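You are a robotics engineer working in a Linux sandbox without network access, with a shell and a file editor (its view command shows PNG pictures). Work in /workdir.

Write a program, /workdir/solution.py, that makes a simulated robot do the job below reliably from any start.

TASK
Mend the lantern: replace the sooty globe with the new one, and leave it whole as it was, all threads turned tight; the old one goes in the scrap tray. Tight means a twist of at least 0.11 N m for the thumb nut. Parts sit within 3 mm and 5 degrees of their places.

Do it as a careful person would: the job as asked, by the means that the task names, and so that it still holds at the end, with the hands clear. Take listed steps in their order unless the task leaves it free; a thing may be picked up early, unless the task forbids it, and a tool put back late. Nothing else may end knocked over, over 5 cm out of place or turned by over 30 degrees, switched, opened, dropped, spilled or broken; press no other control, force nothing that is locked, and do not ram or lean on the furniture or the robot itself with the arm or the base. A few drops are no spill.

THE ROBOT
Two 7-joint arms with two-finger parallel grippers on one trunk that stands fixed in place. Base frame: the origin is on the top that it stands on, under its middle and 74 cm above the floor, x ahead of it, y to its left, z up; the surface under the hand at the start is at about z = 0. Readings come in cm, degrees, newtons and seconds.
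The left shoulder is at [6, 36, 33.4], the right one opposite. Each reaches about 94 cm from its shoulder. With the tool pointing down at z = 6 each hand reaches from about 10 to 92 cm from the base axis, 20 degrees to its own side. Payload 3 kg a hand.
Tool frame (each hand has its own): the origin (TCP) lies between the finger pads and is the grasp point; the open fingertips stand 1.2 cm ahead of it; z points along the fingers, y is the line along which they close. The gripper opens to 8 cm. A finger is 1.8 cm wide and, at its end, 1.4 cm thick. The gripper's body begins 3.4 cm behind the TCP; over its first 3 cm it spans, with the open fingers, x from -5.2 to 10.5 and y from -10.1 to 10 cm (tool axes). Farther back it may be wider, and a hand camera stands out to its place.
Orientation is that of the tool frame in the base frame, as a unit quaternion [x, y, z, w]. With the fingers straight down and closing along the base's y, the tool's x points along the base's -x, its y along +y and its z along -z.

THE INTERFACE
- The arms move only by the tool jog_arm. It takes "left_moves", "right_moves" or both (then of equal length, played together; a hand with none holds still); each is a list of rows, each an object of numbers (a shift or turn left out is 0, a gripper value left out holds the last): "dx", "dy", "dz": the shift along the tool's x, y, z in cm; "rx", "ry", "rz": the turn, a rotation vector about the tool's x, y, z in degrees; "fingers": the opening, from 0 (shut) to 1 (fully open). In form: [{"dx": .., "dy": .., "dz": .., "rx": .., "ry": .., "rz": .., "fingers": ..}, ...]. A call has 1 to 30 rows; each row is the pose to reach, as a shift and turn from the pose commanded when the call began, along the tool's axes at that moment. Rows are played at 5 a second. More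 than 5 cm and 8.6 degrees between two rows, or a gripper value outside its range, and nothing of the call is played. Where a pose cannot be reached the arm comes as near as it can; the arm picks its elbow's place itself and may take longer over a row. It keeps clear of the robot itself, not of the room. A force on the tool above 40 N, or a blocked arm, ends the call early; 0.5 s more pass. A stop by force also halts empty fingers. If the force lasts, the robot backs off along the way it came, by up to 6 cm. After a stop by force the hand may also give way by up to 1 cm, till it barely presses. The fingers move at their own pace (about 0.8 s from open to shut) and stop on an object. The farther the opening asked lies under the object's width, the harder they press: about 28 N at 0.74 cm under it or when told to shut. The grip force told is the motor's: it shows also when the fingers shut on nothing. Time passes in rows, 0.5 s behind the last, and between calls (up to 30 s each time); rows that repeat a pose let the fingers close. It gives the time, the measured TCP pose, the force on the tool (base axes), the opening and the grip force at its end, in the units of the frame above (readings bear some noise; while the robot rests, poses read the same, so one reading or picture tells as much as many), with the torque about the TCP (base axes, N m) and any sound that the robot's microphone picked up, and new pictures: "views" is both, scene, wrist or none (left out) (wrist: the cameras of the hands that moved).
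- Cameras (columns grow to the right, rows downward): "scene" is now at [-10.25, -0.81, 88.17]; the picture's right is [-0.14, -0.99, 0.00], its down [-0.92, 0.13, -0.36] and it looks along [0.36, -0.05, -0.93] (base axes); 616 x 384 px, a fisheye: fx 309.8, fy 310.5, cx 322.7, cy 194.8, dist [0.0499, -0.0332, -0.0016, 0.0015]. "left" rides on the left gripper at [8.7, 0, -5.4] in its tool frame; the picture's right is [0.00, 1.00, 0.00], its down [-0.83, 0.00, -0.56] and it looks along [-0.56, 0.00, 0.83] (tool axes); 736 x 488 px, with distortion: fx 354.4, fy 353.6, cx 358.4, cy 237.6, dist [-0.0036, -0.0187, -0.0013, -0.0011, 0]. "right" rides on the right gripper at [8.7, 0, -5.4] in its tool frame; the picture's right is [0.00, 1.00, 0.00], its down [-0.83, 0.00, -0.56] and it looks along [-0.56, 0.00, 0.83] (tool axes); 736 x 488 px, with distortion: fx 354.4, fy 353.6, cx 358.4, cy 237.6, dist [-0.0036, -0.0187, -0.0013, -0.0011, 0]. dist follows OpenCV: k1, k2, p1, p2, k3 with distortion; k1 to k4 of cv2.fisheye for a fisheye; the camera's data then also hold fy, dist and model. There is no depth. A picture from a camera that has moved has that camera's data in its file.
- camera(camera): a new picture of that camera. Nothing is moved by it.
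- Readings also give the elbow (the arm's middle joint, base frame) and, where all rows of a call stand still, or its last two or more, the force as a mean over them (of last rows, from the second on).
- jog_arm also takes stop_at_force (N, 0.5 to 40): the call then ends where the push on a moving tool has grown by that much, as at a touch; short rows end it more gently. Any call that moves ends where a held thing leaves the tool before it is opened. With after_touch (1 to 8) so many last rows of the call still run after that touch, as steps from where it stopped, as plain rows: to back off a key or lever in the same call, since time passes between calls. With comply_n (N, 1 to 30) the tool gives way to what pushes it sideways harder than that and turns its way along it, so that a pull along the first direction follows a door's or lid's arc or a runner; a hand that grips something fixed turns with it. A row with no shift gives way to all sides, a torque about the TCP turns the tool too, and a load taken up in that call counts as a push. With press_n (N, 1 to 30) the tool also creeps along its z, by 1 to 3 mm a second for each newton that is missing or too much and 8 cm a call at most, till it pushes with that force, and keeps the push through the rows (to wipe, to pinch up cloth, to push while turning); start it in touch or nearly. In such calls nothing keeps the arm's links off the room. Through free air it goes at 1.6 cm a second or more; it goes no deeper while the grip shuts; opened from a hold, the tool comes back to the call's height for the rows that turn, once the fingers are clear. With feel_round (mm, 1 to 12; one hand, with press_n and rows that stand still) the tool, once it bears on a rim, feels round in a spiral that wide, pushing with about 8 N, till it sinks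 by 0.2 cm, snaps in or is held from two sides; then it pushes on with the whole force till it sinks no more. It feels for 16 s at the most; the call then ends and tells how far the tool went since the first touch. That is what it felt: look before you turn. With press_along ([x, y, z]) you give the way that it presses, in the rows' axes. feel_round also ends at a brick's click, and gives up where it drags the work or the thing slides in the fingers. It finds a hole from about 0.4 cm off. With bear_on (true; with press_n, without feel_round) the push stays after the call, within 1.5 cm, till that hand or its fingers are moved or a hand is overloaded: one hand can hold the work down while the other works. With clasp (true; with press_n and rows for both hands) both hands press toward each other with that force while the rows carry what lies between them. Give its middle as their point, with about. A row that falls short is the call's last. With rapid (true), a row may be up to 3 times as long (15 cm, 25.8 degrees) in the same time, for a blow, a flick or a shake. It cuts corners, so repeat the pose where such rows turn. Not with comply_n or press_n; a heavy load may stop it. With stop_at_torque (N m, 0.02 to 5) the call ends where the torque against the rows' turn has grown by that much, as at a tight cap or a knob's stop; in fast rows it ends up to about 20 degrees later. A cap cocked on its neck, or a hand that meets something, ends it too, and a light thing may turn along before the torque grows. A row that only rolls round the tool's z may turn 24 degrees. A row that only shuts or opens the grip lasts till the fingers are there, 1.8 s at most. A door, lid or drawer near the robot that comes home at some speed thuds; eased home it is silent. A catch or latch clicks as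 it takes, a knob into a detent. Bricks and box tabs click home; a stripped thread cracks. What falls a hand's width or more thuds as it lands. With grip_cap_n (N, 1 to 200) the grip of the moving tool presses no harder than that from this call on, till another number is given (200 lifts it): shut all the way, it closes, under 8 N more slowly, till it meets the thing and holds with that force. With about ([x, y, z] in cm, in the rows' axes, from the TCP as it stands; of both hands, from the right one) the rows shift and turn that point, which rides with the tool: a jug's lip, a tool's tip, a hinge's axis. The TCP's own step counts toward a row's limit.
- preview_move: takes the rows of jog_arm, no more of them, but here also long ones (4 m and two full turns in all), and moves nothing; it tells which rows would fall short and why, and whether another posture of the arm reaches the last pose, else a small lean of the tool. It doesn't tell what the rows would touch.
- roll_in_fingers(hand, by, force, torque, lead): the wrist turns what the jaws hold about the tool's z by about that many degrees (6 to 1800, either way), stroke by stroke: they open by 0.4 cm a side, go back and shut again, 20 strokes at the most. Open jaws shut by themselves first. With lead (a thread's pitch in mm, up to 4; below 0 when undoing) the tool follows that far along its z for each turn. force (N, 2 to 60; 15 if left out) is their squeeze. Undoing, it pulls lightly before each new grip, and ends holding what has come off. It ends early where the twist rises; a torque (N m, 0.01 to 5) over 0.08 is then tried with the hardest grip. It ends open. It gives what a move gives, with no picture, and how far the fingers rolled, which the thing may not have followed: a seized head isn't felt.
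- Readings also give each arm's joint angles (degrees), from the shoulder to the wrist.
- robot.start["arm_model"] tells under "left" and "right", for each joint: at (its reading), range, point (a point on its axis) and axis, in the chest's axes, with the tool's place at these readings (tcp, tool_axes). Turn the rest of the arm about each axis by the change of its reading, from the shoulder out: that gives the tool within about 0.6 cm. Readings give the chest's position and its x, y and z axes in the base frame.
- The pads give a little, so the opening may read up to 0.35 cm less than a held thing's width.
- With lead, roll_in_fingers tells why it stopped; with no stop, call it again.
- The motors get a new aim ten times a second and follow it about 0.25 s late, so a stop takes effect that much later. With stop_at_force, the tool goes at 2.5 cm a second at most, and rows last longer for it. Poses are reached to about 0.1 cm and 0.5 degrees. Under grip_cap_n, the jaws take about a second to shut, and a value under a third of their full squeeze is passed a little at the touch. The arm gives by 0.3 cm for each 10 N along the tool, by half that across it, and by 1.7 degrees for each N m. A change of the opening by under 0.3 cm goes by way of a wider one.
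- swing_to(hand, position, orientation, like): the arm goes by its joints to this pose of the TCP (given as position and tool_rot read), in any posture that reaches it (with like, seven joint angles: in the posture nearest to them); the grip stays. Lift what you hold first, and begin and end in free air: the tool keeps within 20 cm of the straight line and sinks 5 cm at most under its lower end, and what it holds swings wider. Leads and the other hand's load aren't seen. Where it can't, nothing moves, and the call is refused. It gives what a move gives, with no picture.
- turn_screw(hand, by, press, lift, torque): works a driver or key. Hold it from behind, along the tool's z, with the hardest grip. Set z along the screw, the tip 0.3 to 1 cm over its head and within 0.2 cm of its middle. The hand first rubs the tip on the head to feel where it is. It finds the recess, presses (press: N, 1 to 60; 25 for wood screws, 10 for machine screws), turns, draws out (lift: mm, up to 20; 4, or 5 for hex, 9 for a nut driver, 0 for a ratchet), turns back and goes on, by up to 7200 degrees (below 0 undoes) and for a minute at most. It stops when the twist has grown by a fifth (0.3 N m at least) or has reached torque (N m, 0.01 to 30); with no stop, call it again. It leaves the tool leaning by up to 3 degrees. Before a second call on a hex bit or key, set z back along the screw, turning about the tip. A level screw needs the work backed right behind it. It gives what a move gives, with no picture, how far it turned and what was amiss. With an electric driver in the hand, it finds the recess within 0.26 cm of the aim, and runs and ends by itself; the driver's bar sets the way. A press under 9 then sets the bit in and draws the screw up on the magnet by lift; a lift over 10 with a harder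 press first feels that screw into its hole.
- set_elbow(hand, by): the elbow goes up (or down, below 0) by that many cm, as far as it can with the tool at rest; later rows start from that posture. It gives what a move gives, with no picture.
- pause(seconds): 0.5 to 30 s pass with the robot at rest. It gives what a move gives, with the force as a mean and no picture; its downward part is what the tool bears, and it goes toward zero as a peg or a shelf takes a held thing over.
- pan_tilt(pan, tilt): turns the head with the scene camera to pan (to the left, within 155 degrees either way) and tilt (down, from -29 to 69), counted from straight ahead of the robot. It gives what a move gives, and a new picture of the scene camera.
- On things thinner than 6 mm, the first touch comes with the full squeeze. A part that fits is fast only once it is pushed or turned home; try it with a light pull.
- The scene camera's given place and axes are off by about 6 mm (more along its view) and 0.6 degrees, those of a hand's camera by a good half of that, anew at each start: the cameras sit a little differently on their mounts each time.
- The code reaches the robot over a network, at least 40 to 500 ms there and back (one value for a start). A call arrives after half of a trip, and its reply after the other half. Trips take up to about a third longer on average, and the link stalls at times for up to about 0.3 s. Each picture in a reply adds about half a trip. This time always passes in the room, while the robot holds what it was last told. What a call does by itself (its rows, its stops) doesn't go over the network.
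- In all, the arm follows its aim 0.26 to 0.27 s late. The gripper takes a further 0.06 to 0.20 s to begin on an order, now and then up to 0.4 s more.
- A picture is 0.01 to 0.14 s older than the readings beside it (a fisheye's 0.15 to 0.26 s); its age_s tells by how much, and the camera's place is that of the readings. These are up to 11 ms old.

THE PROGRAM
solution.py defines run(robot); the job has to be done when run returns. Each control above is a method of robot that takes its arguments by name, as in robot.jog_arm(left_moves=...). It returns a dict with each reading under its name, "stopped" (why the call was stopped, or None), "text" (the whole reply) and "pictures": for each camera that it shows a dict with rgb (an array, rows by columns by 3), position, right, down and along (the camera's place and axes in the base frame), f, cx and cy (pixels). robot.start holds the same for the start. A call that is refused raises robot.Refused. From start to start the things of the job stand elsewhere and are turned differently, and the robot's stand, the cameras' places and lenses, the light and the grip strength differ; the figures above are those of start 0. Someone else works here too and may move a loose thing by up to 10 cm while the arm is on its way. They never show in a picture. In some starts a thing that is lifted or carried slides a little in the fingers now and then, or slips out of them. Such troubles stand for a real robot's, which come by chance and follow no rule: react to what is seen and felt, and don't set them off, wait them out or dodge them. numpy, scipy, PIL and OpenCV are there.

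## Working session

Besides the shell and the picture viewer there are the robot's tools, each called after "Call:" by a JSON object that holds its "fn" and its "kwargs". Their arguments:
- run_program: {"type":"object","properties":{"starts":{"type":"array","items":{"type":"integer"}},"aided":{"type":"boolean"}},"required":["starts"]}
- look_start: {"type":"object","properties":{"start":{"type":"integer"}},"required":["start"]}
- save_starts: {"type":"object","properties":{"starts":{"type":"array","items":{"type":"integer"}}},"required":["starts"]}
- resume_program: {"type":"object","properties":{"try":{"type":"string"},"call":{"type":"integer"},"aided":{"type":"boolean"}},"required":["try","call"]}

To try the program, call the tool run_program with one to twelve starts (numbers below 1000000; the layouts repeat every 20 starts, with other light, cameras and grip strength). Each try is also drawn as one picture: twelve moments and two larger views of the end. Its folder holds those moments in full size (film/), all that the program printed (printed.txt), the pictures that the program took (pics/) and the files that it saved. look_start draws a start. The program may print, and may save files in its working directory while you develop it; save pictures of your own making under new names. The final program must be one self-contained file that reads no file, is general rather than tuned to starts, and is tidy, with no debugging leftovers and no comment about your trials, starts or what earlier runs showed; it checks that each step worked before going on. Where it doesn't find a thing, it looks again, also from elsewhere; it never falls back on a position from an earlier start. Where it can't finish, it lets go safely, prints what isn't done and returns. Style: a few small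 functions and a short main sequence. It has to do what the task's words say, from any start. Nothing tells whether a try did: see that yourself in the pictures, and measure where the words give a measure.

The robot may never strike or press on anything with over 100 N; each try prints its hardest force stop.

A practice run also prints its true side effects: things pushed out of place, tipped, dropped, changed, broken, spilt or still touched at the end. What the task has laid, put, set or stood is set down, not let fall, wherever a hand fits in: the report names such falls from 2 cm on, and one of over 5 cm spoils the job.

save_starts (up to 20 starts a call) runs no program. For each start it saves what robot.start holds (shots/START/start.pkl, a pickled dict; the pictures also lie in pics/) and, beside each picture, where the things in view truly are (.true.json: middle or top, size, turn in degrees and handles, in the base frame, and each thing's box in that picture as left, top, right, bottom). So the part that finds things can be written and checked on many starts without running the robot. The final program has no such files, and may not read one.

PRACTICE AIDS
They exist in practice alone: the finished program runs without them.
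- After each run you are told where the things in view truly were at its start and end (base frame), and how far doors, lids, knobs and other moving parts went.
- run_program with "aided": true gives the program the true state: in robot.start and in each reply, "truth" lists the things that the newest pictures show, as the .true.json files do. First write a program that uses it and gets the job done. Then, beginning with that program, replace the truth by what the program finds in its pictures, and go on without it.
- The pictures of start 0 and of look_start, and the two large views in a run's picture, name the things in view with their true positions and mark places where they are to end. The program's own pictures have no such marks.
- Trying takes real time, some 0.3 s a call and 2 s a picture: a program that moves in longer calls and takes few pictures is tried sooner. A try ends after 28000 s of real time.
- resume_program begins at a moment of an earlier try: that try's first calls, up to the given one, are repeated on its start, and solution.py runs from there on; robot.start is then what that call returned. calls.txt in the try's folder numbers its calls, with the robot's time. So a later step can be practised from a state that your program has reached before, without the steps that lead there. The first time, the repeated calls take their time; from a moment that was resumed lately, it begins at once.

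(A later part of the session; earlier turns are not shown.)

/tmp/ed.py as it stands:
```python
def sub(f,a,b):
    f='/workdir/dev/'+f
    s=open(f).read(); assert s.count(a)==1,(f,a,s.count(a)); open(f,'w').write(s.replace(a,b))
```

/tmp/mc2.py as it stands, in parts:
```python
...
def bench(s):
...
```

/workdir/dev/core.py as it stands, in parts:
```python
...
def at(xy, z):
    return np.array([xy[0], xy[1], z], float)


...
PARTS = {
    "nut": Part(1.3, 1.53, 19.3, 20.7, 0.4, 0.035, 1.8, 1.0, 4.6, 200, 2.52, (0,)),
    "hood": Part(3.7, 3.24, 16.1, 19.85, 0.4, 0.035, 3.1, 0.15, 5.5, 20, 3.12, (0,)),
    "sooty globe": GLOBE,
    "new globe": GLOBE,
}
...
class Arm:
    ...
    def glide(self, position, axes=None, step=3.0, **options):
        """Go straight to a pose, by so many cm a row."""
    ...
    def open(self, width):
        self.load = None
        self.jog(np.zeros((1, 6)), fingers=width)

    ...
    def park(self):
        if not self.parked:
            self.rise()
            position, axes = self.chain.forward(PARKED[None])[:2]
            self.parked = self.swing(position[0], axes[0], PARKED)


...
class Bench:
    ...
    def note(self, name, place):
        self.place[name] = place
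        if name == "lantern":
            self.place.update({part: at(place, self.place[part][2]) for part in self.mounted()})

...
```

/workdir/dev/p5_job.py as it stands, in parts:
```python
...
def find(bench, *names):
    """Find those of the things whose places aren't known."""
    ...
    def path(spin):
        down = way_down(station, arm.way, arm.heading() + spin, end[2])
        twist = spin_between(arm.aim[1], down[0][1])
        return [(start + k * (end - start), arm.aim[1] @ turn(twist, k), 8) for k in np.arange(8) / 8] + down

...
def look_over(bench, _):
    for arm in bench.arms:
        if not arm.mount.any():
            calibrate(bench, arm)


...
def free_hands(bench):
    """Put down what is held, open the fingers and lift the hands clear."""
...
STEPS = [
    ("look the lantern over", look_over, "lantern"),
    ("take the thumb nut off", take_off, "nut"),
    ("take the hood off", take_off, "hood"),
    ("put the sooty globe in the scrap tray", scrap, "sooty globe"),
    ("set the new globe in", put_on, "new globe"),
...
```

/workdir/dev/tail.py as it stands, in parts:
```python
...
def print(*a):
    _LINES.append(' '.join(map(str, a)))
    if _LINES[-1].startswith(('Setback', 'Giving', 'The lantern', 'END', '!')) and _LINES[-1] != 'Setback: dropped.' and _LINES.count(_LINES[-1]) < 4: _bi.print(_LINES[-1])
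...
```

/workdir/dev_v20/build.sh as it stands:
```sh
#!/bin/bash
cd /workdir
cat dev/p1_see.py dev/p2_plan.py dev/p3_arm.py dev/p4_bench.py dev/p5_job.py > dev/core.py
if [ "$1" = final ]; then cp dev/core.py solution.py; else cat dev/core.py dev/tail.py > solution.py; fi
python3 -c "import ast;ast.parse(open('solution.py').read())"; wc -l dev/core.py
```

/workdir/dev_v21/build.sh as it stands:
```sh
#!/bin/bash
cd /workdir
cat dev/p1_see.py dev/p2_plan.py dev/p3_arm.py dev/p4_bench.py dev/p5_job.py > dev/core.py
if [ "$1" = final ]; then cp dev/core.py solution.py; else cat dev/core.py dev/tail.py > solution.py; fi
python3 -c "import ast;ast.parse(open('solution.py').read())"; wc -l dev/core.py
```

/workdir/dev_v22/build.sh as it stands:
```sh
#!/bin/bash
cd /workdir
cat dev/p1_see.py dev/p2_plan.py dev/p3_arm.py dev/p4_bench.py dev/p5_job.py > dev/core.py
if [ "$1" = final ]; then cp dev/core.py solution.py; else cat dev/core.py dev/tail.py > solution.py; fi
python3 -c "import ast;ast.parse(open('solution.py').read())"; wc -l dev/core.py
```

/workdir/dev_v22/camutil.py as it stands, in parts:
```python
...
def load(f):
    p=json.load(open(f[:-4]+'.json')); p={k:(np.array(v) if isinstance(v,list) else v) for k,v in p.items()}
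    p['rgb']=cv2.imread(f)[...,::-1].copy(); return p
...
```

```bash
cd /workdir; cat dev/p4_bench.py; cat dev/tail.py
```

```text
# ---------------------------------------------------------------- what is where

LEAST_SCORE = {"leaflet": 0.4, "tray": 0.45, "lantern": 0.22, "nut": 0.55, "hood": 0.35,
               "sooty globe": 0.5, "new globe": 0.5}
LEAST_SEEN = {"lantern": 0.1, "nut": 0.3, "hood": 0.3, "sooty globe": 0.22, "new globe": 0.3}
STANDING, SEATED = np.diag([1.0, 1.0, 0, 0, 0]), np.diag([0.5, 0.5, 0.3, 0, 0])
TRAY_FLOOR, TRAY_RIM = 0.4, 3.0
NO_ROOM = -10.0


def upright(place):
    return np.r_[place, 0.0, 0.0]


def pinpoint(view, name, places, spread):
    """The exact pose of a round thing that is at one of the close-set places, and the share of it that is seen."""
    guess = upright(places[scan_round(view, name, places, 0.2).argmax()])
    poses, seen = fit([view], [(name, guess, spread)])
    return poses[0], seen[0]


def examine(view, name, place, tilt, heading):
    """The exact (place, tilt, heading) of a round thing near the place, or None if it isn't there.

    Close up and along its axis, a lying part can look like a standing one; then its last tilt and heading decide.
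    """
    if place[2] > 5:
        pose, seen = pinpoint(view, name, grid(place, 0.1, 0.1), SEATED)
    else:
        pose, seen = pinpoint(view, name, grid(place, 1.2, 0.1), STANDING)
        close = np.linalg.norm(view.eye - place) < 20
        if name in BODIES and seen < (0.72 if close else 0.55):
            matches = [match_silhouette(view, name, place, other) for other in (0,) + BODIES[name].tilts]
            if close and tilt % 180:
                score, *as_before = match_silhouette(view, name, place, tilt, [heading])
                matches.append((score + 0.07, *as_before))
            score, middle, tilt, heading = max(matches, key=lambda match: match[0])
            if tilt and score > 0.35:
                return middle, tilt, heading
    return (pose[:3], 0, 0.0) if seen >= LEAST_SEEN[name] else None


class Bench:
    """The things as last seen: place (the foot, under the middle), tilt and heading.

    A thing that is held or lost has no place.
    """

    def __init__(self, robot):
        self.robot, self.arms = robot, [Arm(robot, "left"), Arm(robot, "right")]
        self.place, self.tilt, self.heading = {}, dict.fromkeys(PARTS, 0), {}
        self.overview, self.missed = None, defaultdict(list)

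    def mounted(self):
        return [name for name in PARTS if name in self.place and self.place[name][2] > 5]

    def in_tray(self, place, margin=0.0):
        return distance(place, [block(self.place["tray"], self.heading["tray"], (6, 5), 1)]) <= margin

    def note(self, name, place):
        self.place[name] = place
        if name == "lantern":
            self.place.update({part: at(place, self.place[part][2]) for part in self.mounted()})

    def solids_of(self, name):
        place = self.place.get(name)
        if place is None:
            return []
        if name == "lantern":
            return [post(place, 5.5, 7.5), post(place, 3.4, 11.5), post(place, 1, 20.8)]
        if name == "tray":
            sides = zip(self.heading[name] + np.arange(0, 360, 90), (6.3, 5.3) * 2, (5.5, 6.5) * 2)
            return [block(place + out * turn(UP, k)[:, 0], k, (0.2, half), TRAY_RIM) for k, out, half in sides]
        if name == "leaflet":
            back = turn(UP, self.heading[name])[:, 1]
            return [block(place + back * k / 4, self.heading[name], (21, 9.7 - k / 4), 9 + k) for k in (0, 9, 18)]
        radius, height = PARTS[name][:2]
        if self.tilt[name] % 180:
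            radius, height = np.hypot(radius, height / 2), 2 * radius
        return [post(place, radius, place[2] + height)]

    def solids(self, target=None):
        """What a hand must keep clear of on its way to the target; of the lantern as a target, the canister."""
        if target == "lantern" or target in self.mounted():
            others = set(self.place) - {"lantern", *self.mounted()}
            return self.solids_of("lantern")[:1] + [solid for name in others for solid in self.solids_of(name)]
        return [solid for name in self.place if name != target for solid in self.solids_of(name)]

    def room(self, arm, way, target, station):
        postures = arm.chain.postures(station, way, self.solids(target))
        return postures[0][0] if postures else NO_ROOM

    def hidden(self, view, name, places):
        """Whether something else stands between the camera and the thing's top, at each of the places."""
        screens = {"leaflet": [], "lantern": ["leaflet"]}.get(name, ["leaflet", "lantern", *self.mounted()])
        solids = FIXED + [solid for screen in screens for solid in self.solids_of(screen)]
        tops = places[:, None] + UP * (PARTS[name].height if name in PARTS else 3)
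        shares = np.minimum(np.arange(0, 26, 2.0)[:, None] / (view.eye[2] - tops[..., 2:]), 1)
        return distance(tops + (view.eye - tops) * shares, solids).min(1) <= 0

    def table_places(self, view, name, step):
        """Places on the table to look at: round the thing's last place or, if it has none, all over.

        Left out are, for a globe, the other parts' places; for the hood, the tray, which is just as red; and in
        the overview, the places where a closer look found nothing. A globe may also have landed on the tray's rim.
        """
        places = grid(at(self.place[name], 0), 14, step) if name in self.place else grid((40, 0, 0), 45, step)
        places = places[~self.hidden(view, name, places)]
        taken = [self.place[other] for other in PARTS if other in self.place and other != name and "globe" in name]
        for place in taken + self.missed[name] * (not view.mount.any()):
            places = places[np.linalg.norm(places - place, axis=1) > 4.5]
        if name == "hood" and "tray" in self.place:
            places = places[~self.in_tray(places, margin=2.5)]
        if "globe" in name and "tray" in self.place and view.mount.any():
            places = np.vstack([places, places[distance(places, self.solids_of("tray")) < 2.5] + UP * TRAY_RIM])
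        return places

    def candidates(self, view, name, step):
        """Places to look at. A lost part may be back on the lantern, unless closer looks have ruled that out."""
        places = np.zeros((0, 3)) if name in self.mounted() else self.table_places(view, name, step)
        lost = name not in self.place and sum(place[2] > 5 for place in self.missed[name]) < 2
        if name in PARTS and "lantern" in self.place and view.mount.any() and (lost or name in self.mounted()):
            heights = PARTS[name].seat + np.arange(0, 0.65 if name == "nut" else 0.05, 0.1)
            places = np.vstack([places, self.place["lantern"] + np.outer(heights, UP)])
        return places

    def ends_look_alike(self, view, name, tilt):
        """Whether the view is too steep to overrule what is known of which end of the nut is up."""
        if name != "nut" or name not in self.place or tilt % 180 or self.tilt[name] % 180:
            return False
        ray = view.eye - self.place[name]
        return np.hypot(*ray[:2]) < 0.45 * ray[2]

    def sight(self, view, name):
        """Look for a thing in a view and note where and how it lies; tells whether it shows."""
        step = PANELS[name].step if name in PANELS else 0.35 if name == "nut" else 0.6
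        places = self.candidates(view, name, step)
        if len(places) == 0:
            return False
        if name in PANELS:
            scores, headings = scan_panel(view, name, places)
        else:
            scores = scan_round(view, name, places, step) - 0.15 * (places[:, 2] == TRAY_RIM)
        place = places[scores.argmax()]
        if scores.max() < (0.3 if name in PARTS and view.mount.any() else LEAST_SCORE[name]):
            return False
        if name in PANELS:
            self.heading[name] = headings[scores.argmax()]
        elif view.mount.any():
            floor = TRAY_FLOOR if name in PARTS and "tray" in self.place and self.in_tray(place) else 0
            found = examine(view, name, place + UP * floor, self.tilt.get(name, 0), self.heading.get(name))
            if found is None:
                return False
            place, tilt, self.heading[name] = found
            if not self.ends_look_alike(view, name, tilt):
                self.tilt[name] = tilt
        elif name not in self.place:
            self.tilt[name] = 0
        self.note(name, place)
        return True

    def observe(self, arm, name):
        """Make sure with a hand's camera that a thing is about where it was, and note its exact place."""
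        view = arm.view()
        if name in PARTS and name not in self.mounted() and self.hidden(view, name, self.place[name][None])[0]:
            return
        lost = [thing for thing in ["lantern"] * (name in self.mounted()) + [name] if not self.sight(view, thing)]
        if name in lost:
            place = self.place.pop(lost[0])
            if lost[0] in PARTS:
                self.missed[name].append(place)
            raise Setback(f"the {lost[0]} isn't where it was")

    def is_bare_table(self, spot):
        """Whether the overview shows the table's own colour all round the spot."""
        table = np.nanmedian(self.overview.shade(grid((30, 5, 0), 20, 2), PALE))
        return (np.abs(self.overview.shade(grid(spot, 5, 2.5), PALE) - table) < 1.3).all()


# ======== dev logging
import pickle as _pk, sys as _sys, time as _time
np.set_printoptions(suppress=True, precision=2, linewidth=250)
_NAMES = {'lantern': 'gas lantern', 'nut': 'thumb nut', 'tray': 'scrap tray'}
_LOG = dict(views=[], events=[], moves=[]); _STATE = dict(clock=0, truth={}, calls=0)
import builtins as _bi
_LINES = []
def print(*a):
    _LINES.append(' '.join(map(str, a)))
    if _LINES[-1].startswith(('Setback', 'Giving', 'The lantern', 'END', '!')) and _LINES[-1] != 'Setback: dropped.' and _LINES.count(_LINES[-1]) < 4: _bi.print(_LINES[-1])
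class _Robot:
    def __init__(self, r): self._r = r; self.start = r.start; self.Refused = r.Refused
    def __getattr__(self, k):
        def call(**kw):
            _STATE['calls'] += 1
            try: rep = getattr(self._r, k)(**kw)
            except self.Refused as e:
                print('   refused', k, e); raise
            _STATE['clock'] = rep.get('clock', _STATE['clock'])
            if rep.get('pictures') and k == 'camera':
                T = {}
                for o in rep.get('truth') or []: T.setdefault(o['name'], o)
                _STATE['truth'] = T
                for pic in rep['pictures'].values():
                    pic['id'] = len(_LOG['views']); pic['call'] = _STATE['calls']; pic['truth'] = T; pic['camera'] = kw['camera']
                    q = dict(pic); q['rgb'] = cv2.imencode('.png', pic['rgb'])[1]; _LOG['views'].append(q)
            elif k in ('jog_arm', 'swing_to'):
                n = kw.get('hand') or ('left' if 'left_moves' in kw else 'right')
                f = _sys._getframe(1); names = []
                while f and len(names) < 4:
                    if f.f_code.co_name not in ('jog', 'glide', 'move', 'move_toward', 'swing_leg', '<module>', 'carry_out', 'run', '_run', '<genexpr>', '_run_code'): names.append(f.f_code.co_name)
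                    f = f.f_back
                x = [l for l in rep['text'].split('\n') if not l.startswith(('left_', 'right_', 'chest', 'head pan', 'clock')) and 'joints allow' not in l]
                g = lambda key: np.array(rep[f'{n}_{key}'])
                if k == 'swing_to' and np.abs(g('joint angles') - kw['like']).max() > 15: print('   posture off', g('joint angles'), np.array(kw['like']))
                _LOG['moves'].append((_STATE['calls'], n, k, names[:2], g('joint angles'), g('position'), g('tool_rot'), kw))
                if any('leant' in l or 'blocked' in l or 'passed its limit' in l for l in x): print('! contact', _STATE['calls'], names[:2], g('position'), [l[:60] for l in x if 'so far' not in l])
                x = [l for l in x if 'so far' not in l]
                print(f"{_STATE['calls']:3d} {rep['clock']:6.1f} {n[0]} {'<'.join(names[:2]):24s} p{g('position')} F{g('force')} Mz{g('moment')[2]} w{g('width')} g{g('grasp_force')} q7 {g('joint angles')[6]:.0f}", ' | '.join(x)[:160])
            elif k == 'preview_move' and not rep['text'].startswith('every'): print('   preview', rep['text'][:200])
            return rep
        return call
def _true(view, name):
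    o = view.picture.get('truth', {}).get(_NAMES.get(name, name))
    if not o: return None
    if 'foot_top_z' not in o: return np.array([*o['top'][:2], 0])
    return np.array([*o['centre'][:2], o['centre'][2] - o['size'][2] / 2])
_fit = fit
def fit(views, things, *a, **kw):
    m0 = views[0].mount.copy()
    poses, seen = _fit(views, things, *a, **kw)
    _LOG['events'].append(('fit', [v.picture['id'] for v in views], m0, things, (a, kw), poses, seen, _sys._getframe(2).f_code.co_name))
    for t, p, s in zip(things, poses, seen):
        tr = _true(views[-1], t[0]); o = views[-1].picture['truth'].get(_NAMES.get(t[0], t[0]), {})
        print(f"        fit {_sys._getframe(2).f_code.co_name} v{[v.picture['id'] for v in views]} {t[0]} {p} seen {s:.2f}", '' if tr is None else f"err {p[:3] - tr} tilt {o.get('tilt')} yaw {o.get('yaw')}")
    if kw: print('        mount', views[0].mount)
    return poses, seen
_sight, _scan_round, _scan_panel = Bench.sight, scan_round, scan_panel
def scan_round(*a):
    s = _scan_round(*a); _STATE['score'] = s.max(); return s
def scan_panel(*a):
    s = _scan_panel(*a); _STATE['score'] = s[0].max(); return s
def _sight2(self, view, name):
    before = ({k: v.copy() for k, v in self.place.items()}, dict(self.heading))
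    ok = _sight(self, view, name); tr = _true(view, name)
    _LOG['events'].append(('sight', view.picture['id'], view.mount.copy(), name, before, ok, self.place.get(name), _STATE['score']))
    print(f"      sight v{view.picture['id']} call {view.picture['call']} {name} {ok} score {_STATE['score']:.2f} {self.place.get(name)} lie {self.tilt.get(name)} {self.heading.get(name)}", '' if tr is None else f"true {tr} tilt {view.picture['truth'][_NAMES.get(name, name)].get('tilt')}")
    return ok
Bench.sight = _sight2
_options = options
def options(bench, ways, stations):
    out = _options(bench, ways, stations)
    print('   options', stations[0][0], [(a.name, w.lean, w.rock) for a, w in out], [round(bench.room(*out[0], t, p), 1) for t, p in stations] if out else '')
    return out
_match = match_silhouette
def match_silhouette(*a):
    m = _match(*a); print(f'        match {a[1]} {m[0]:.2f}', *m[1:]); return m
_snug = snug_up
def snug_up(bench, arm):
    def truth():
        T = arm.view().picture['truth']
        if T:
            l, n = T['gas lantern'], T['thumb nut']
            print('     TRUTH', l['centre'], l['yaw'], 'nut', n['centre'], n['yaw'], 'rel', (n['yaw'] - l['yaw'] + 180) % 360 - 180)
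    truth(); ok = _snug(bench, arm); truth()
    return ok
_run = run
def run(robot):
    t0 = _time.time()
    try: _LOG['model'] = {k: robot.start[k] for k in ('arm_model', 'chest position')}; _run(_Robot(robot))
    finally:
        _pk.dump(_LOG, open('log.pkl', 'wb')); print('END clock', _STATE['clock'], 'calls', _STATE['calls'], 'views', len(_LOG['views']), 'cpu', round(_time.process_time()))
        open('log.txt', 'w').write('\n'.join(_LINES) + '\n')
```

```bash
cd /workdir; sed -n 1,290p dev/p5_job.py
```

```text
# ---------------------------------------------------------------- getting there

HOVER = 22.7


def lookouts(bench):
    """Views of the table, from ever other places."""
    for arm in bench.arms:
        if arm.mount.any() and not arm.parked:
            arm.rise()
            yield arm.view()
        arm.park()
    for pan, tilt in ((0, 66), (25, 62), (-25, 62)):
        bench.robot.pan_tilt(pan=pan, tilt=tilt)
        view = View(bench.robot.camera(camera="scene")["pictures"]["scene"])
        bench.overview = bench.overview or view
        yield view
    for arm in bench.arms:
        for x, y in ((42, 14), (26, 0), (46, 34), (26, -16)):
            place = at((x, y * arm.chain.side), TRAVEL)
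            for _, heading, joints in arm.chain.postures(place, Way(35), bench.solids())[:1]:
                if arm.swing(place, tool_axes(heading, 35), joints):
                    yield arm.view()
        arm.park()


def find(bench, *names):
    """Find those of the things whose places aren't known."""
    names = ("leaflet", "lantern", "tray") + names
    views = lookouts(bench)
    while missing := [name for name in names if name not in bench.place]:
        view = next(views, None)
        if view is None:
            raise LookupError(f"the {missing[0]} can't be found")
        for name in dict.fromkeys(names):
            if name != "leaflet" or view.picture["model"] == "fisheye" or name in missing:
                bench.sight(view, name)


def options(bench, ways, stations):
    """The arms and ways with room at the first station (thing, place of the TCP); those roomy at all come first."""
    ranked = []
    for arm in bench.arms:
        for way in ways:
            rooms = [bench.room(arm, way, thing, place) for thing, place in stations]
            if rooms[0] > NO_ROOM:
                merit = min(rooms) + rooms[0] / 10 + min(way.favour, 2 * rooms[0]) + 0.5 * (not arm.parked)
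                ranked.append((merit - 2 * arm.balks.count(way.lean), arm, way))
    return [option[1:] for option in sorted(ranked, key=lambda option: -option[0])]


def carry_over(bench, arm, thing, station):
    """Carry the held part straight over the station, just above the lantern's top, if there is room for that."""
    start, end = at(arm.aim[0], HOVER + arm.grip), at(station, HOVER + arm.grip)

    def path(spin):
        down = way_down(station, arm.way, arm.heading() + spin, end[2])
        twist = spin_between(arm.aim[1], down[0][1])
        return [(start + k * (end - start), arm.aim[1] @ turn(twist, k), 8) for k in np.arange(8) / 8] + down

    spins = np.arange(-120.0, 121, 15) if arm.way.headings is None else wrap(arm.way.headings - arm.heading())
    room, _ = arm.chain.follow(np.tile(arm.joints, (len(spins), 1)), path(spins), bench.solids(thing))
    best = np.argmax(np.minimum(room, 3) - np.abs(spins) / 90)
    poses = path(spins[best])
    return room[best] > 1.5 and arm.can_follow(poses) and arm.glide(start) and arm.glide(end, poses[8][1])


def go_over(bench, arm, thing, station):
    """Go high over the station, in a posture that reaches straight down to it, if any does."""
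    for other in bench.arms:
        if other is not arm:
            other.park()
    if arm.load and carry_over(bench, arm, thing, station):
        return True
    arm.rise()
    for _, heading, joints in arm.chain.postures(station, arm.way, bench.solids(thing)):
        path = way_down(station, arm.way, heading)
        if arm.swing(*path[0][:2], joints) and arm.can_follow(path):
            return True
    return False


def approach(bench, arm, thing, offset, heights, back=0.0):
    """Come down toward the point at an offset from a thing, and follow the thing if it has been moved.

    The hand looks from each of the heights, and from so far back.
    """
    for _ in range(3):
        planned = bench.place[thing]
        if not go_over(bench, arm, thing, planned + offset):
            raise NoWay(f"the {arm.name} arm finds no way down to the {thing}")
        for height in heights:
            behind = back * turn(UP, arm.heading())[:, 0]
            arm.move_toward(at(bench.place[thing] + offset + behind, min(height, arm.aim[0][2])))
            bench.observe(arm, thing)
            if np.linalg.norm((bench.place[thing] - planned)[:2]) > 3:
                break
        else:
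            return
    raise Setback(f"the {thing} doesn't stay in its place")


def fit_mount(bench, views, names, reaches):
    """Fit the camera's mount, and the lantern's place, to views of these parts of it; tells whether they agree."""
    things = [(name, upright(bench.place[name]), SEATED if name == "nut" else STANDING) for name in names]
    poses, seen = fit(views, things, reaches, mount_spread=0.4)
    bench.note("lantern", at(poses[0], 0))
    return all(share >= LEAST_SEEN[name] for name, share in zip(names, seen))


def calibrate(bench, arm):
    """Find how the hand's camera sits on its mount, from views of the whole lantern from above and from aside."""
    arm.way = Way(0 if bench.room(arm, Way(0), "lantern", at(bench.place["lantern"], 21)) > 0 else 45)
    approach(bench, arm, "lantern", UP * 21, [TRAVEL])
    views, axes = [], arm.aim[1]
    sense = 1 if arm.roll_room(1) > arm.roll_room(-1) else -1
    for roll, aside, height in ((0, 0, TRAVEL), (25, 0, 30), (0, 8, 30), (0, -8, 30), (50, 0, 27), (0, 0, 24.5)):
        arm.move_toward(at(bench.place["lantern"] + aside * axes[:, 1], height), axes @ turn(UP, sense * roll))
        views.append(arm.view())
        if len(views) == 1:
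            pose, _ = pinpoint(views[0], "hood", grid(bench.place["hood"], 3, 0.1), STANDING)
            bench.note("lantern", at(pose, 0))
        fit_mount(bench, views, ("hood", "nut"), (24, 12, 6, 3))
    if not fit_mount(bench, views, ("lantern", "hood", "nut"), (6, 4, 3)):
        raise Setback("the views of the lantern don't agree")
    arm.mount = views[0].mount


def usual_ways(name, spin=False):
    return [Way(lean, PARTS[name].opening, spin=spin, favour=-lean / 30) for lean in PARTS[name].leans]


def free_spots(bench, arm):
    """Places for the held part on the bare table, well away from everything; the best first.

    The arm reaches them, if possible with ease, and then so does the one that can bring the part to the lantern.
    """
    part = PARTS[arm.load]
    on_lantern = "lantern", bench.place["lantern"] + UP * (part.seat + part.grip)
    users = [(arm, arm.way)] + options(bench, usual_ways(arm.load), [on_lantern])[:1]
    spots = grid((38, 5, 0), 33, 3)
    gaps = distance(spots + UP, bench.solids() + FIXED)
    merit = np.minimum(gaps, 12) - 0.05 * np.linalg.norm(spots - bench.place["lantern"], axis=1)
    merit -= 5 * (np.linalg.norm(spots - at(arm.position, 0), axis=1) < 10)
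    for other in bench.arms:
        reach = np.linalg.norm(spots[:, :2] - other.chain.points[0, :2], axis=1)
        merit -= (0.4 if other in dict(users) else 0.1) * np.maximum(np.abs(reach - 47) - 14, 0)
    spots = [spots[i] for i in np.argsort(-merit)
             if abs(spots[i, 0] - 38) <= 18 and gaps[i] > part.radius + 3 and bench.is_bare_table(spots[i])]
    for count, least, needed in ((60, 2, users), (None, 0.5, users[:1])):
        for spot in spots[:count]:
            if all(bench.room(user, way, None, spot + UP * arm.grip) > least for user, way in needed):
                yield spot


# ---------------------------------------------------------------- handling the parts

LOWEST_GRIP, PALM = 1.7, 3.1
LEAN_DOWN, LEAN_UP = -33, 52


def grip_offset(bench, name):
    """From a part's place to the point where it is gripped."""
    part, tilt = PARTS[name], bench.tilt[name]
    if not tilt:
        return UP * part.grip
    point = UP * middle_height(name, tilt) + tipped(tilt, bench.heading[name])[:, 2] * (part.waist - part.height / 2)
    return at(point, max(point[2], LOWEST_GRIP))


def reach_for(bench, name, ways, goals=()):
    """Bring an open hand close over a part by one of the ways; gives its arm, or None if there is no room."""
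    offset = grip_offset(bench, name)
    station = bench.place[name] + offset
    for arm, arm.way in options(bench, ways, [(name, station), *goals]):
        arm.open(8)
        with suppress(NoWay):
            approach(bench, arm, name, offset, np.linspace(TRAVEL, station[2] + 4.5, 2 if station[2] > 10 else 3))
            return arm
    return None


def close_in(arm, point, axes=None):
    """Narrow the fingers and lower them round the part at the point."""
    if arm.way.opening < 8:
        arm.open(arm.way.opening)
    arm.rock(arm.way.rock)
    arm.move(point + UP * 3, axes)
    arm.move(point, step=0.4, stop_at_force=4)


def lift(bench, arm, name):
    """Draw the gripped part straight up till it is free of the lantern or the table."""
    clear = 21.2 - bench.place[name][2] if name in bench.mounted() else 1.0
    place, start = bench.place.pop(name), arm.aim[0]
    bench.missed[name].clear()
    arm.load, arm.grip, arm.way = name, start[2] - place[2], Way(*arm.way[:3])
    if not arm.glide(start + UP * clear, step=0.4, stop_at_force=2.5):
        arm.glide(start, step=0.2, stop_at_force=4)
        arm.load, bench.place[name] = None, place
        raise Setback(f"the {name} doesn't come free")


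def let_go(bench, arm, place):
    name = arm.load
    arm.open(arm.way.opening)
    bench.place[name], bench.tilt[name] = place, 0
    arm.move(arm.aim[0] + UP * 5, step=1.5)
    arm.rock(-arm.way.rock)
    bench.observe(arm, name)


def set_down(bench, arm, spot):
    """Lower the held part till it touches down on the spot, and let go."""
    level = spot + UP * arm.grip
    arm.move(level + UP * 4)
    arm.rock(arm.way.rock)
    arm.glide(at(level, max(level[2] - 0.8, LOWEST_GRIP - 0.1)), step=0.17, stop_at_force=2.5)
    if arm.position[2] > level[2] + 2:
        raise Setback(f"the {arm.load} meets something on its way down")
    let_go(bench, arm, spot)


def set_aside(bench, arm, top=UP):
    """Set the held part down on a free spot; if it won't stand, its top is turned a way that is handy for tipping."""
    askew = np.degrees(np.arctan2(top[1], top[0])) - arm.heading()
    arm.way = plain = Way(*arm.way[:3])
    for spot in free_spots(bench, arm):
        station, solids = spot + UP * arm.grip, bench.solids()
        if top[2] < 0.45:
            handy = [best[1] for other in bench.arms for best in other.chain.postures(station, Way(50), solids)]
            turned = plain._replace(headings=np.array(handy) - askew)
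            arm.way = turned if handy and bench.room(arm, turned, None, station) > 1 else plain
        if go_over(bench, arm, None, station):
            return set_down(bench, arm, spot)
    raise Setback("there is no free place on the table")


def rescue_ways(bench, name):
    """The ways to get at a part anyhow; favoured are those from which the hand can then tip it upright.

    A lying hood is gripped across its axis, a lying globe that way or by its two ends.
    """
    part, tilt = PARTS[name], bench.tilt[name]
    opening = min(2 * part.radius + 2, 8) if tilt else part.opening
    tops = bench.heading[name] + np.arange(0, 360, 180 if "globe" in name else 360) if tilt % 180 else None
    sides = np.add.outer(tops, [0, 90 if "globe" in name else 180]) if tilt % 180 and name != "nut" else None
    headings = None if sides is None else np.add.outer(sides, [0, -11, 11]).ravel()
    ways = [Way(lean, opening, 0, headings, favour=-lean / 25) for lean in (0, 25, 50)]
    for lean, rock, favour in ((50, 0, 5), (0, -28, 5), (35, 0, 4), (0, -16, 4)) if tilt else ():
        ways.append(Way(lean, opening, rock, None if tops is None else tops + 180 * (rock < 0), favour=favour))
    return ways


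def plan_tipping(arm, axis, middle):
    """Choose a way down that tips the held part well toward upright, if there is one; gives its axis after that.

    axis and middle are the part's own, the latter counted from the TCP.
    """
    name, opening = arm.load, arm.way.opening
    for way in (Way(LEAN_UP, opening), Way(0, opening, LEAN_DOWN)):
        tipping = tool_axes(arm.heading(), way.lean + way.rock) @ arm.aim[1].T
        top = tipping @ axis * (-1 if "globe" in name and tipping[2] @ axis < 0 else 1)
        if np.arccos(axis[2]) - np.arccos(top[2]) > np.radians(55):
            arm.way = way
            arm.grip = max(extent(name, PARTS[name].height / 2, -top[2]) - tipping[2] @ middle, LOWEST_GRIP)
            return top
    return axis


def put_right(bench, name):
    """Move a part that is hemmed in or has fallen over to a free spot, and tip it toward upright on the way."""
    tilt, heading = bench.tilt[name], bench.heading.get(name)
    arm = reach_for(bench, name, rescue_ways(bench, name))
    if not arm:
        del bench.place[name]
        for idle in bench.arms:
            idle.park()
        raise Setback(f"no hand has room to get at the {name}")
    swerve = 0 if arm.way.headings is None else wrap(bench.heading[name] - heading, 180 if "globe" in name else 360)
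    if bench.tilt[name] != tilt or abs(swerve) > 12:
        return
    axis, middle = tipped(tilt, bench.heading[name])[:, 2], bench.place[name] + UP * middle_height(name, tilt)
    axes = tool_axes(arm.heading() + swerve, arm.way.lean + arm.way.rock)
    depth = 0.5 if "globe" in name and abs(axis @ axes[:, 1]) > 0.7 else PALM
    back = max(extent(name, PARTS[name].waist, -axis @ axes[:, 2]) - depth, 0)
    point = bench.place[name] + grip_offset(bench, name) + (-back * axes[:, 2] if tilt else 0.3 * UP)
    close_in(arm, point, axes)
```

```bash
cd /workdir; sed -n 291,560p dev/p5_job.py
```

```text
    arm.close_on(name, fallen=tilt > 0)
    lift(bench, arm, name)
    set_aside(bench, arm, plan_tipping(arm, axis, middle - point))


def fetch(bench, name, goal=None, spin=False):
    """Bring open fingers round a part that is to go to the goal, once it stands upright with room round it."""
    part = PARTS[name]
    for _ in range(8):
        if not bench.tilt[name]:
            level = part.grip + (part.seat if goal == "lantern" else TRAY_FLOOR)
            goals = [(goal, at(bench.place[goal], level))] if goal else []
            arm = reach_for(bench, name, usual_ways(name, spin), goals)
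            if arm and not bench.tilt[name]:
                close_in(arm, bench.place[name] + UP * part.grip)
                return arm
        if name in bench.mounted():
            break
        put_right(bench, name)
    raise Setback(f"no hand gets the {name} upright between its fingers")


def pose_in_hand(arm):
    """Look at the held part; gives the tool axes that set it upright and its foot's offset from the TCP then."""
    name, across = arm.load, arm.axes[:, 1]
    ahead, grip = np.cross(across, UP), PARTS[name].grip
    places = arm.position - UP * grip + grid((0, 0, 0), 1.2, 0.1) @ np.array([ahead, UP, across])
    slides = [upright(0.3 * ahead), upright(0.3 * UP), upright(0.1 * across)]
    pivots = [np.r_[np.radians(k) * grip * np.cross(UP, axis), k * axis[:2]] for k, axis in ((5, across), (0.3, ahead))]
    pose, seen = pinpoint(arm.view(), name, places, np.array(slides + pivots * (len(SHAPES[name]) > 1)).T)
    if seen < LEAST_SEEN[name]:
        raise Setback(f"the {name} doesn't show upright between the fingers")
    level = tilt_of(pose).T
    return level @ arm.axes, level @ (pose[:3] - arm.position)


def measure_axis(bench, arm):
    """Fix the lantern's axis from two sides, with the tool pointing down."""
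    quarter = 90 if arm.roll_room(1) > arm.roll_room(-1) else -90
    views = [arm.view()]
    arm.roll(quarter)
    views.append(arm.view())
    arm.roll(-quarter)
    (pose,), (seen,) = fit(views, [("lantern", upright(bench.place["lantern"]), STANDING)])
    if seen < LEAST_SEEN["lantern"]:
        raise Setback("the lantern doesn't show clearly")
    bench.note("lantern", pose[:3])


def thread_on(bench, arm):
    """Get the held part past the edge that it can catch on; gives its foot's offset from the TCP.

    Where it catches, it is lifted and tried again a hair to the side.
    """
    part = PARTS[arm.load]
    for tries in (3, 8, 16):
        arm.move(at(bench.place["lantern"], HOVER + part.grip), step=1)
        axes, offset = pose_in_hand(arm)
        for k in range(tries):
            aim = bench.place["lantern"] - offset + part.play * np.sqrt(k) * turn(UP, 137.5 * k)[:, 0]
            if k == 0:
                arm.move(aim + UP * (HOVER - 1), axes)
            arm.move(aim + UP * (part.catch + 0.3), step=0.4, stop_at_force=4)
            if arm.glide(aim + UP * (part.catch - part.sink), step=0.1, stop_at_force=2):
                return offset
    raise Setback(f"the {arm.load} doesn't go onto the lantern")


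def seat(bench, arm):
    """Lower the held part into its place on the lantern, and let go."""
    name, part = arm.load, PARTS[arm.load]
    approach(bench, arm, "lantern", UP * (part.seat + part.grip), [TRAVEL, HOVER + part.grip])
    if arm.way.lean == 0:
        measure_axis(bench, arm)
    offset = thread_on(bench, arm)
    rest, aim = THREAD_START if name == "nut" else part.seat, arm.aim[0] + offset
    if any(arm.glide(at(aim, min(aim[2], rest + 0.4)) - offset, step=0.25, stop_at_force=4) for _ in range(3)):
        arm.glide(at(aim, rest - 0.5) - offset, step=0.08, stop_at_force=3)
    if abs(arm.position[2] + offset[2] - rest) > 0.3:
        raise Setback(f"the {name} doesn't sink home")
    let_go(bench, arm, at(bench.place["lantern"], rest))


# ---------------------------------------------------------------- the thumb nut

THREAD_START = 19.9
TIGHT = 0.16


def regrip_nut(bench, arm, sense, stroke=360):
    """Get the open hand ready for a stroke in that sense, centre it on the nut and grip; gives the nut's height."""
    arm.bear_down(0)
    arm.open(4.2)
    if arm.roll_room(sense) < stroke:
        arm.roll(-sense * arm.roll_room(-sense))
    pose, seen = pinpoint(arm.view(), "nut", grid(bench.place["nut"], 0.6, 0.1), SEATED)
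    if seen < LEAST_SEEN["nut"]:
        del bench.place["nut"]
        raise Setback("the nut isn't between the fingers")
    bench.note("lantern", at(pose, 0))
    bench.note("nut", pose[:3])
    arm.move(pose[:3] + UP * PARTS["nut"].grip, tool_axes(arm.heading()))
    arm.close_on("nut")
    return pose[2]


def unscrew(bench, arm):
    """Turn the nut till it rises no more. Bearing down on it keeps the lantern from turning along."""
    last = None
    for _ in range(16):
        height = regrip_nut(bench, arm, -1)
        if last is None:
            for _ in range(6):
                arm.bear_down(13)
                arm.roll(-7, step=3)
        elif height > THREAD_START - 0.08 and height - last < 0.04:
            return
        arm.bear_down(10)
        arm.roll(-arm.roll_room(-1))
        last = height
    raise Setback("the nut doesn't come off its thread")


def run_down(bench, arm):
    """Turn the nut down its thread, slowly near its seat, till the twist rises there."""
    for _ in range(16):
        near = regrip_nut(bench, arm, 1) < PARTS["nut"].seat + 0.13
        while arm.roll_room(1) > 25:
            arm.bear_down(9)
            stroke, step = (130, 6) if near else (360, 22)
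            if not arm.roll(min(arm.roll_room(1) - 15, stroke), step, stop_at_torque=0.09):
                break
        if near and arm.stopped:
            return
    raise Setback("the nut doesn't run down to its seat")


def snug_up(bench, arm):
    """Turn on by small steps till the twist holds at TIGHT; grip anew before the fingers slide onto the hood."""
    for force in (8, 8, 9, 9, 10, 11, 12, 13, 14):
        lowest = regrip_nut(bench, arm, 1, stroke=60) + PARTS["nut"].grip - 0.3
        twists = [0.0]
        while len(twists) < 20 and arm.position[2] > lowest:
            arm.bear_down(force + 3 * (max(twists) > 0.12))
            arm.roll(3, step=2)
            twists.append(arm.moment[2])
            if np.mean(twists[-2:]) > TIGHT:
                return arm.bear_down(0)
    raise Setback("the nut doesn't get tight")


# ---------------------------------------------------------------- the job

def look_over(bench, _):
    for arm in bench.arms:
        if not arm.mount.any():
            calibrate(bench, arm)


def take_off(bench, name):
    """Take the nut or the hood off the lantern and set it on the table."""
    if name in bench.mounted():
        arm = fetch(bench, name, spin=name == "nut")
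        if name == "nut":
            unscrew(bench, arm)
        else:
            arm.close_on(name)
        lift(bench, arm, name)
        set_aside(bench, arm)


def scrap(bench, name):
    arm = fetch(bench, name, "tray")
    arm.close_on(name)
    lift(bench, arm, name)
    approach(bench, arm, "tray", UP * (TRAY_FLOOR + arm.grip), [TRAVEL], back=10)
    arm.move(at(bench.place["tray"], arm.aim[0][2]))
    set_down(bench, arm, at(bench.place["tray"], TRAY_FLOOR))
    arm.rise()
    bench.observe(arm, "tray")
    if not bench.in_tray(bench.place[name]):
        raise Setback(f"the {name} isn't in the tray")


def put_on(bench, name):
    arm = fetch(bench, name, "lantern")
    arm.close_on(name)
    lift(bench, arm, name)
    seat(bench, arm)


def tighten(bench, name):
    if name not in bench.mounted():
        put_on(bench, name)
    arm = fetch(bench, name, spin=True)
    run_down(bench, arm)
    snug_up(bench, arm)
    arm.load = name
    let_go(bench, arm, bench.place[name])
    if abs(bench.place[name][2] - PARTS[name].seat) > 0.15:
        raise Setback("the nut has bound short of its seat")


def free_hands(bench):
    """Put down what is held, open the fingers and lift the hands clear."""
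    for arm in bench.arms:
        if arm.load:
            find(bench)
            set_aside(bench, arm)
        if not arm.parked:
            arm.open(8)
            arm.rise()


def carry_out(bench, step, name):
    """Do a step; after a setback free the hands, look for what is lost and try again."""
    for _ in range(12):
        try:
            free_hands(bench)
            find(bench, name)
            return step(bench, name)
        except Setback as reason:
            print(f"Setback: {reason}.")
    raise LookupError("it went wrong too often")


def withdraw(bench):
    """Leave the hands empty and clear; what can't be set aside is lowered where it is till it touches."""
    for _ in range(2):
        with suppress(Setback, LookupError):
            free_hands(bench)
    for arm in bench.arms:
        if arm.load:
            arm.load = None
            arm.glide(at(arm.aim[0], arm.grip), step=0.3, stop_at_force=3)
            arm.open(8)
        arm.park()


STEPS = [
    ("look the lantern over", look_over, "lantern"),
    ("take the thumb nut off", take_off, "nut"),
    ("take the hood off", take_off, "hood"),
    ("put the sooty globe in the scrap tray", scrap, "sooty globe"),
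    ("set the new globe in", put_on, "new globe"),
    ("put the hood back", put_on, "hood"),
    ("screw the thumb nut tight", tighten, "nut"),
]


def run(robot):
    bench, done = Bench(robot), 0
    try:
        find(bench)
        for name in ("sooty globe", "hood", "nut"):
            bench.note(name, at(bench.place["lantern"], PARTS[name].seat))
        find(bench, "new globe")
        for _, step, name in STEPS:
            carry_out(bench, step, name)
            done += 1
        print("The lantern is mended.")
    except LookupError as reason:
        print(f"Giving up, as {reason}. Not done: {', '.join(words for words, _, _ in STEPS[done:])}.")
    withdraw(bench)
```

```bash
cd /workdir; cp -r dev dev_v23; cat /tmp/inhand2.py; ls -la /tmp/inhand.pkl; cat /tmp/ed.py; ls runs | tail -15
```

```text
import pickle,sys,cv2,numpy as np
sys.path.insert(0,'dev')
from core import *
np.set_printoptions(suppress=True,precision=2,linewidth=200)
D=[x for x in pickle.load(open('/tmp/inhand.pkl','rb')) if x['thing'][0]=='new globe' and x['true']['tilt']<8]
for x in D:
    x['t']=np.array([*x['true']['centre'][:2],x['true']['centre'][2]-3.1])
D=[x for x in D if np.linalg.norm(x['pose'][:3]-x['t'])<1.5]
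D=[x for x in D if x['kind']=='pose_in_hand']+[x for x in D if x['kind']!='pose_in_hand'][::3]
res={}
for x in D:
    v=dict(x['view']); v['rgb']=cv2.imdecode(v['rgb'],1); V=View(v,x['mount'])
    lean=round(np.degrees(np.arccos(-Rotation.from_quat(x['quat']).as_matrix()[2,2]-1e-9))/13)
    for label,col in (('old',-PALE),('rg12',np.float32([12,-12,0])),('rg16',np.float32([16,-16,0])),('mix',np.float32([16,-18,2]))):
        SHAPES['new globe'][1]=SHAPES['new globe'][1]._replace(colour=col)
        (p,),(s,)=fit([V],[x['thing']])
        key=(x['kind'],lean if x['kind']=='pose_in_hand' else 'up' if x['t'][2]>5 else 'table',label)
        res.setdefault(key,[]).append((np.linalg.norm((p[:3]-x['t'])[:2]),np.hypot(*p[3:]),s))
for k in sorted(res,key=str):
    r=np.array(res[k]); print(k,len(r),'err',np.percentile(r[:,0],[50,90,100]),'tilt',np.percentile(r[:,1],[50,90,100]),'seen',np.percentile(r[:,2],[0,10,50]))
-rw-r--r-- 1 agent agent 421085598 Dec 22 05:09 /tmp/inhand.pkl
def sub(f,a,b):
    f='/workdir/dev/'+f
    s=open(f).read(); assert s.count(a)==1,(f,a,s.count(a)); open(f,'w').write(s.replace(a,b))
031_start88
031_start89
032_start71
032_start88
033_start88
033_start90
033_start91
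033_start92
033_start93
033_start94
033_start95
033_start96
033_start97
033_start98
033_start99
```

```bash
cd /workdir; sed -i "s/for label,col in .*/for label,col in (('old',-PALE),('rg14',np.float32([14,-14,0])),('m1',np.float32([12,-8,-4])),('m2',np.float32([14,-12,-2]))):/" /tmp/inhand2.py; OMP_NUM_THREADS=1 timeout 550 python3 /tmp/inhand2.py; cat /tmp/inhand.py | head -40
```

```text
('examine', 'table', 'm1') 122 err [0.09 0.16 0.62] tilt [0. 0. 0.] seen [0.32 0.58 0.77]
('examine', 'table', 'm2') 122 err [0.09 0.17 0.62] tilt [0. 0. 0.] seen [0.19 0.58 0.75]
('examine', 'table', 'old') 122 err [0.09 0.16 0.62] tilt [0. 0. 0.] seen [0.33 0.6  0.79]
('examine', 'table', 'rg14') 122 err [0.09 0.16 0.62] tilt [0. 0. 0.] seen [0.27 0.58 0.69]
('examine', 'up', 'm1') 35 err [0.1  0.18 0.41] tilt [0. 0. 0.] seen [0.49 0.54 0.58]
('examine', 'up', 'm2') 35 err [0.1  0.18 0.41] tilt [0. 0. 0.] seen [0.49 0.53 0.58]
('examine', 'up', 'old') 35 err [0.1  0.18 0.41] tilt [0. 0. 0.] seen [0.49 0.54 0.58]
('examine', 'up', 'rg14') 35 err [0.1  0.18 0.41] tilt [0. 0. 0.] seen [0.49 0.54 0.58]
('pose_in_hand', 3, 'm1') 83 err [0.07 0.13 0.18] tilt [0.25 0.55 1.06] seen [0.41 0.54 0.58]
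('pose_in_hand', 3, 'm2') 83 err [0.07 0.13 0.18] tilt [0.25 0.55 1.06] seen [0.4  0.54 0.58]
('pose_in_hand', 3, 'old') 83 err [0.07 0.13 0.18] tilt [0.26 0.54 1.06] seen [0.45 0.54 0.58]
('pose_in_hand', 3, 'rg14') 83 err [0.07 0.13 0.18] tilt [0.25 0.56 1.06] seen [0.36 0.53 0.57]
('pose_in_hand', 4, 'm1') 10 err [0.13 0.3  0.44] tilt [0.35 2.28 2.88] seen [0.44 0.44 0.62]
('pose_in_hand', 4, 'm2') 10 err [0.13 0.29 0.29] tilt [0.34 1.19 2.88] seen [0.41 0.44 0.6 ]
('pose_in_hand', 4, 'old') 10 err [0.13 0.3  0.42] tilt [0.34 2.12 2.88] seen [0.44 0.48 0.63]
('pose_in_hand', 4, 'rg14') 10 err [0.12 0.21 0.28] tilt [0.38 2.99 4.09] seen [0.47 0.49 0.62]
import pickle,sys,cv2,glob,numpy as np
N={'nut':'thumb nut'}
out=[]
for d in sorted(glob.glob('runs/02[2-9]_*')+glob.glob('runs/03[0-9]_*')):
    try: L=pickle.load(open(d+'/log.pkl','rb'))
    except Exception: continue
    for e in L['events']:
        if e[0]!='fit' or len(e[1])!=1: continue
        name=e[3][0][0]
        if e[7]!='pose_in_hand' and not (name=='new globe' and e[7]=='examine'): continue
        v=L['views'][e[1][0]]; t=v['truth'].get(N.get(name,name))
        if not t: continue
        m=[m for m in L['moves'] if m[0]<v['call'] and m[1]==v['camera']][-1]
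        out.append(dict(d=d[5:],kind=e[7],view=v,mount=e[2],thing=e[3][0],pose=e[5][0],seen=e[6][0],true=t,pos=m[5],quat=m[6]))
pickle.dump(out,open('/tmp/inhand.pkl','wb')); print(len(out))
```

```bash
cd /workdir; cat > /tmp/e40.py <<'EOF'
import sys; sys.path.insert(0,'/tmp')
from ed import sub
sub('p5_job.py', '''def look_over(bench, _):
    for arm in bench.arms:
''', '''def look_over(bench, name):
    """Find the new globe, and see the whole lantern with each hand's camera."""
    for part in ("sooty globe", "hood", "nut"):
        bench.note(part, at(bench.place[name], PARTS[part].seat))
    find(bench, "new globe")
    for arm in bench.arms:
''')
sub('p5_job.py', '''        find(bench)
        for name in ("sooty globe", "hood", "nut"):
            bench.note(name, at(bench.place["lantern"], PARTS[name].seat))
        find(bench, "new globe")
        for _, step, name in STEPS:
''', '''        for _, step, name in STEPS:
''')
sub('p5_job.py', '''        except Setback as reason:
            print(f"Setback: {reason}.")
''', '''        except (Setback, bench.robot.Refused) as reason:
            print(f"Setback: {reason}.")
''')
sub('p5_job.py', '''    for _ in range(2):
        with suppress(Setback, LookupError):
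            free_hands(bench)
    for arm in bench.arms:
        if arm.load:
            arm.load = None
            arm.glide(at(arm.aim[0], arm.grip), step=0.3, stop_at_force=3)
            arm.open(8)
        arm.park()
''', '''    come_what_may = suppress(Setback, LookupError, bench.robot.Refused)
    for _ in range(2):
        with come_what_may:
            free_hands(bench)
    for arm in bench.arms:
        with come_what_may:
            if arm.load:
                arm.load = None
                arm.glide(at(arm.aim[0], arm.grip), step=0.3, stop_at_force=3)
                arm.open(8)
            arm.park()
''')
EOF
python3 /tmp/e40.py; dev/build.sh; tail -75 dev/core.py; awk 'length>120' dev/core.py; python3 -m pyflakes dev/core.py 2>&1 | head; grep -h "_position" -A0 runs/033_start9[0-3]/calls.txt | head -3; python3 - <<'EOF'
import pickle,glob
import numpy as np
z=[]
for f in sorted(glob.glob('/workdir/shots/*/start.pkl')):
    s=pickle.load(open(f,'rb')); z.append((s['left_position'][2],s['right_position'][2],s['left_width'],s['right_width']))
print(len(z),np.min(z,0),np.max(z,0))
EOF
```

```text
1301 dev/core.py
    lift(bench, arm, name)
    seat(bench, arm)


def tighten(bench, name):
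    if name not in bench.mounted():
        put_on(bench, name)
    arm = fetch(bench, name, spin=True)
    run_down(bench, arm)
    snug_up(bench, arm)
    arm.load = name
    let_go(bench, arm, bench.place[name])
    if abs(bench.place[name][2] - PARTS[name].seat) > 0.15:
        raise Setback("the nut has bound short of its seat")


def free_hands(bench):
    """Put down what is held, open the fingers and lift the hands clear."""
    for arm in bench.arms:
        if arm.load:
            find(bench)
            set_aside(bench, arm)
        if not arm.parked:
            arm.open(8)
            arm.rise()


def carry_out(bench, step, name):
    """Do a step; after a setback free the hands, look for what is lost and try again."""
    for _ in range(12):
        try:
            free_hands(bench)
            find(bench, name)
            return step(bench, name)
        except (Setback, bench.robot.Refused) as reason:
            print(f"Setback: {reason}.")
    raise LookupError("it went wrong too often")


def withdraw(bench):
    """Leave the hands empty and clear; what can't be set aside is lowered where it is till it touches."""
    come_what_may = suppress(Setback, LookupError, bench.robot.Refused)
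    for _ in range(2):
        with come_what_may:
            free_hands(bench)
    for arm in bench.arms:
        with come_what_may:
            if arm.load:
                arm.load = None
                arm.glide(at(arm.aim[0], arm.grip), step=0.3, stop_at_force=3)
                arm.open(8)
            arm.park()


STEPS = [
    ("look the lantern over", look_over, "lantern"),
    ("take the thumb nut off", take_off, "nut"),
    ("take the hood off", take_off, "hood"),
    ("put the sooty globe in the scrap tray", scrap, "sooty globe"),
    ("set the new globe in", put_on, "new globe"),
    ("put the hood back", put_on, "hood"),
    ("screw the thumb nut tight", tighten, "nut"),
]


def run(robot):
    bench, done = Bench(robot), 0
    try:
        for _, step, name in STEPS:
            carry_out(bench, step, name)
            done += 1
        print("The lantern is mended.")
    except LookupError as reason:
        print(f"Giving up, as {reason}. Not done: {', '.join(words for words, _, _ in STEPS[done:])}.")
    withdraw(bench)
python3.13: No module named pyflakes
20 [37.49 36.28  7.97  7.97] [47.17 46.68  8.03  8.03]
```

```bash
cd /workdir; dev/build.sh final; cmp solution.py dev/core.py && echo same; grep -n "open(\|pickle\|truth\|imwrite\|print(" solution.py | grep -v "arm.open\|def open"
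```

```text
1301 dev/core.py
same
1262:            print(f"Setback: {reason}.")
1298:        print("The lantern is mended.")
1300:        print(f"Giving up, as {reason}. Not done: {', '.join(words for words, _, _ in STEPS[done:])}.")
```

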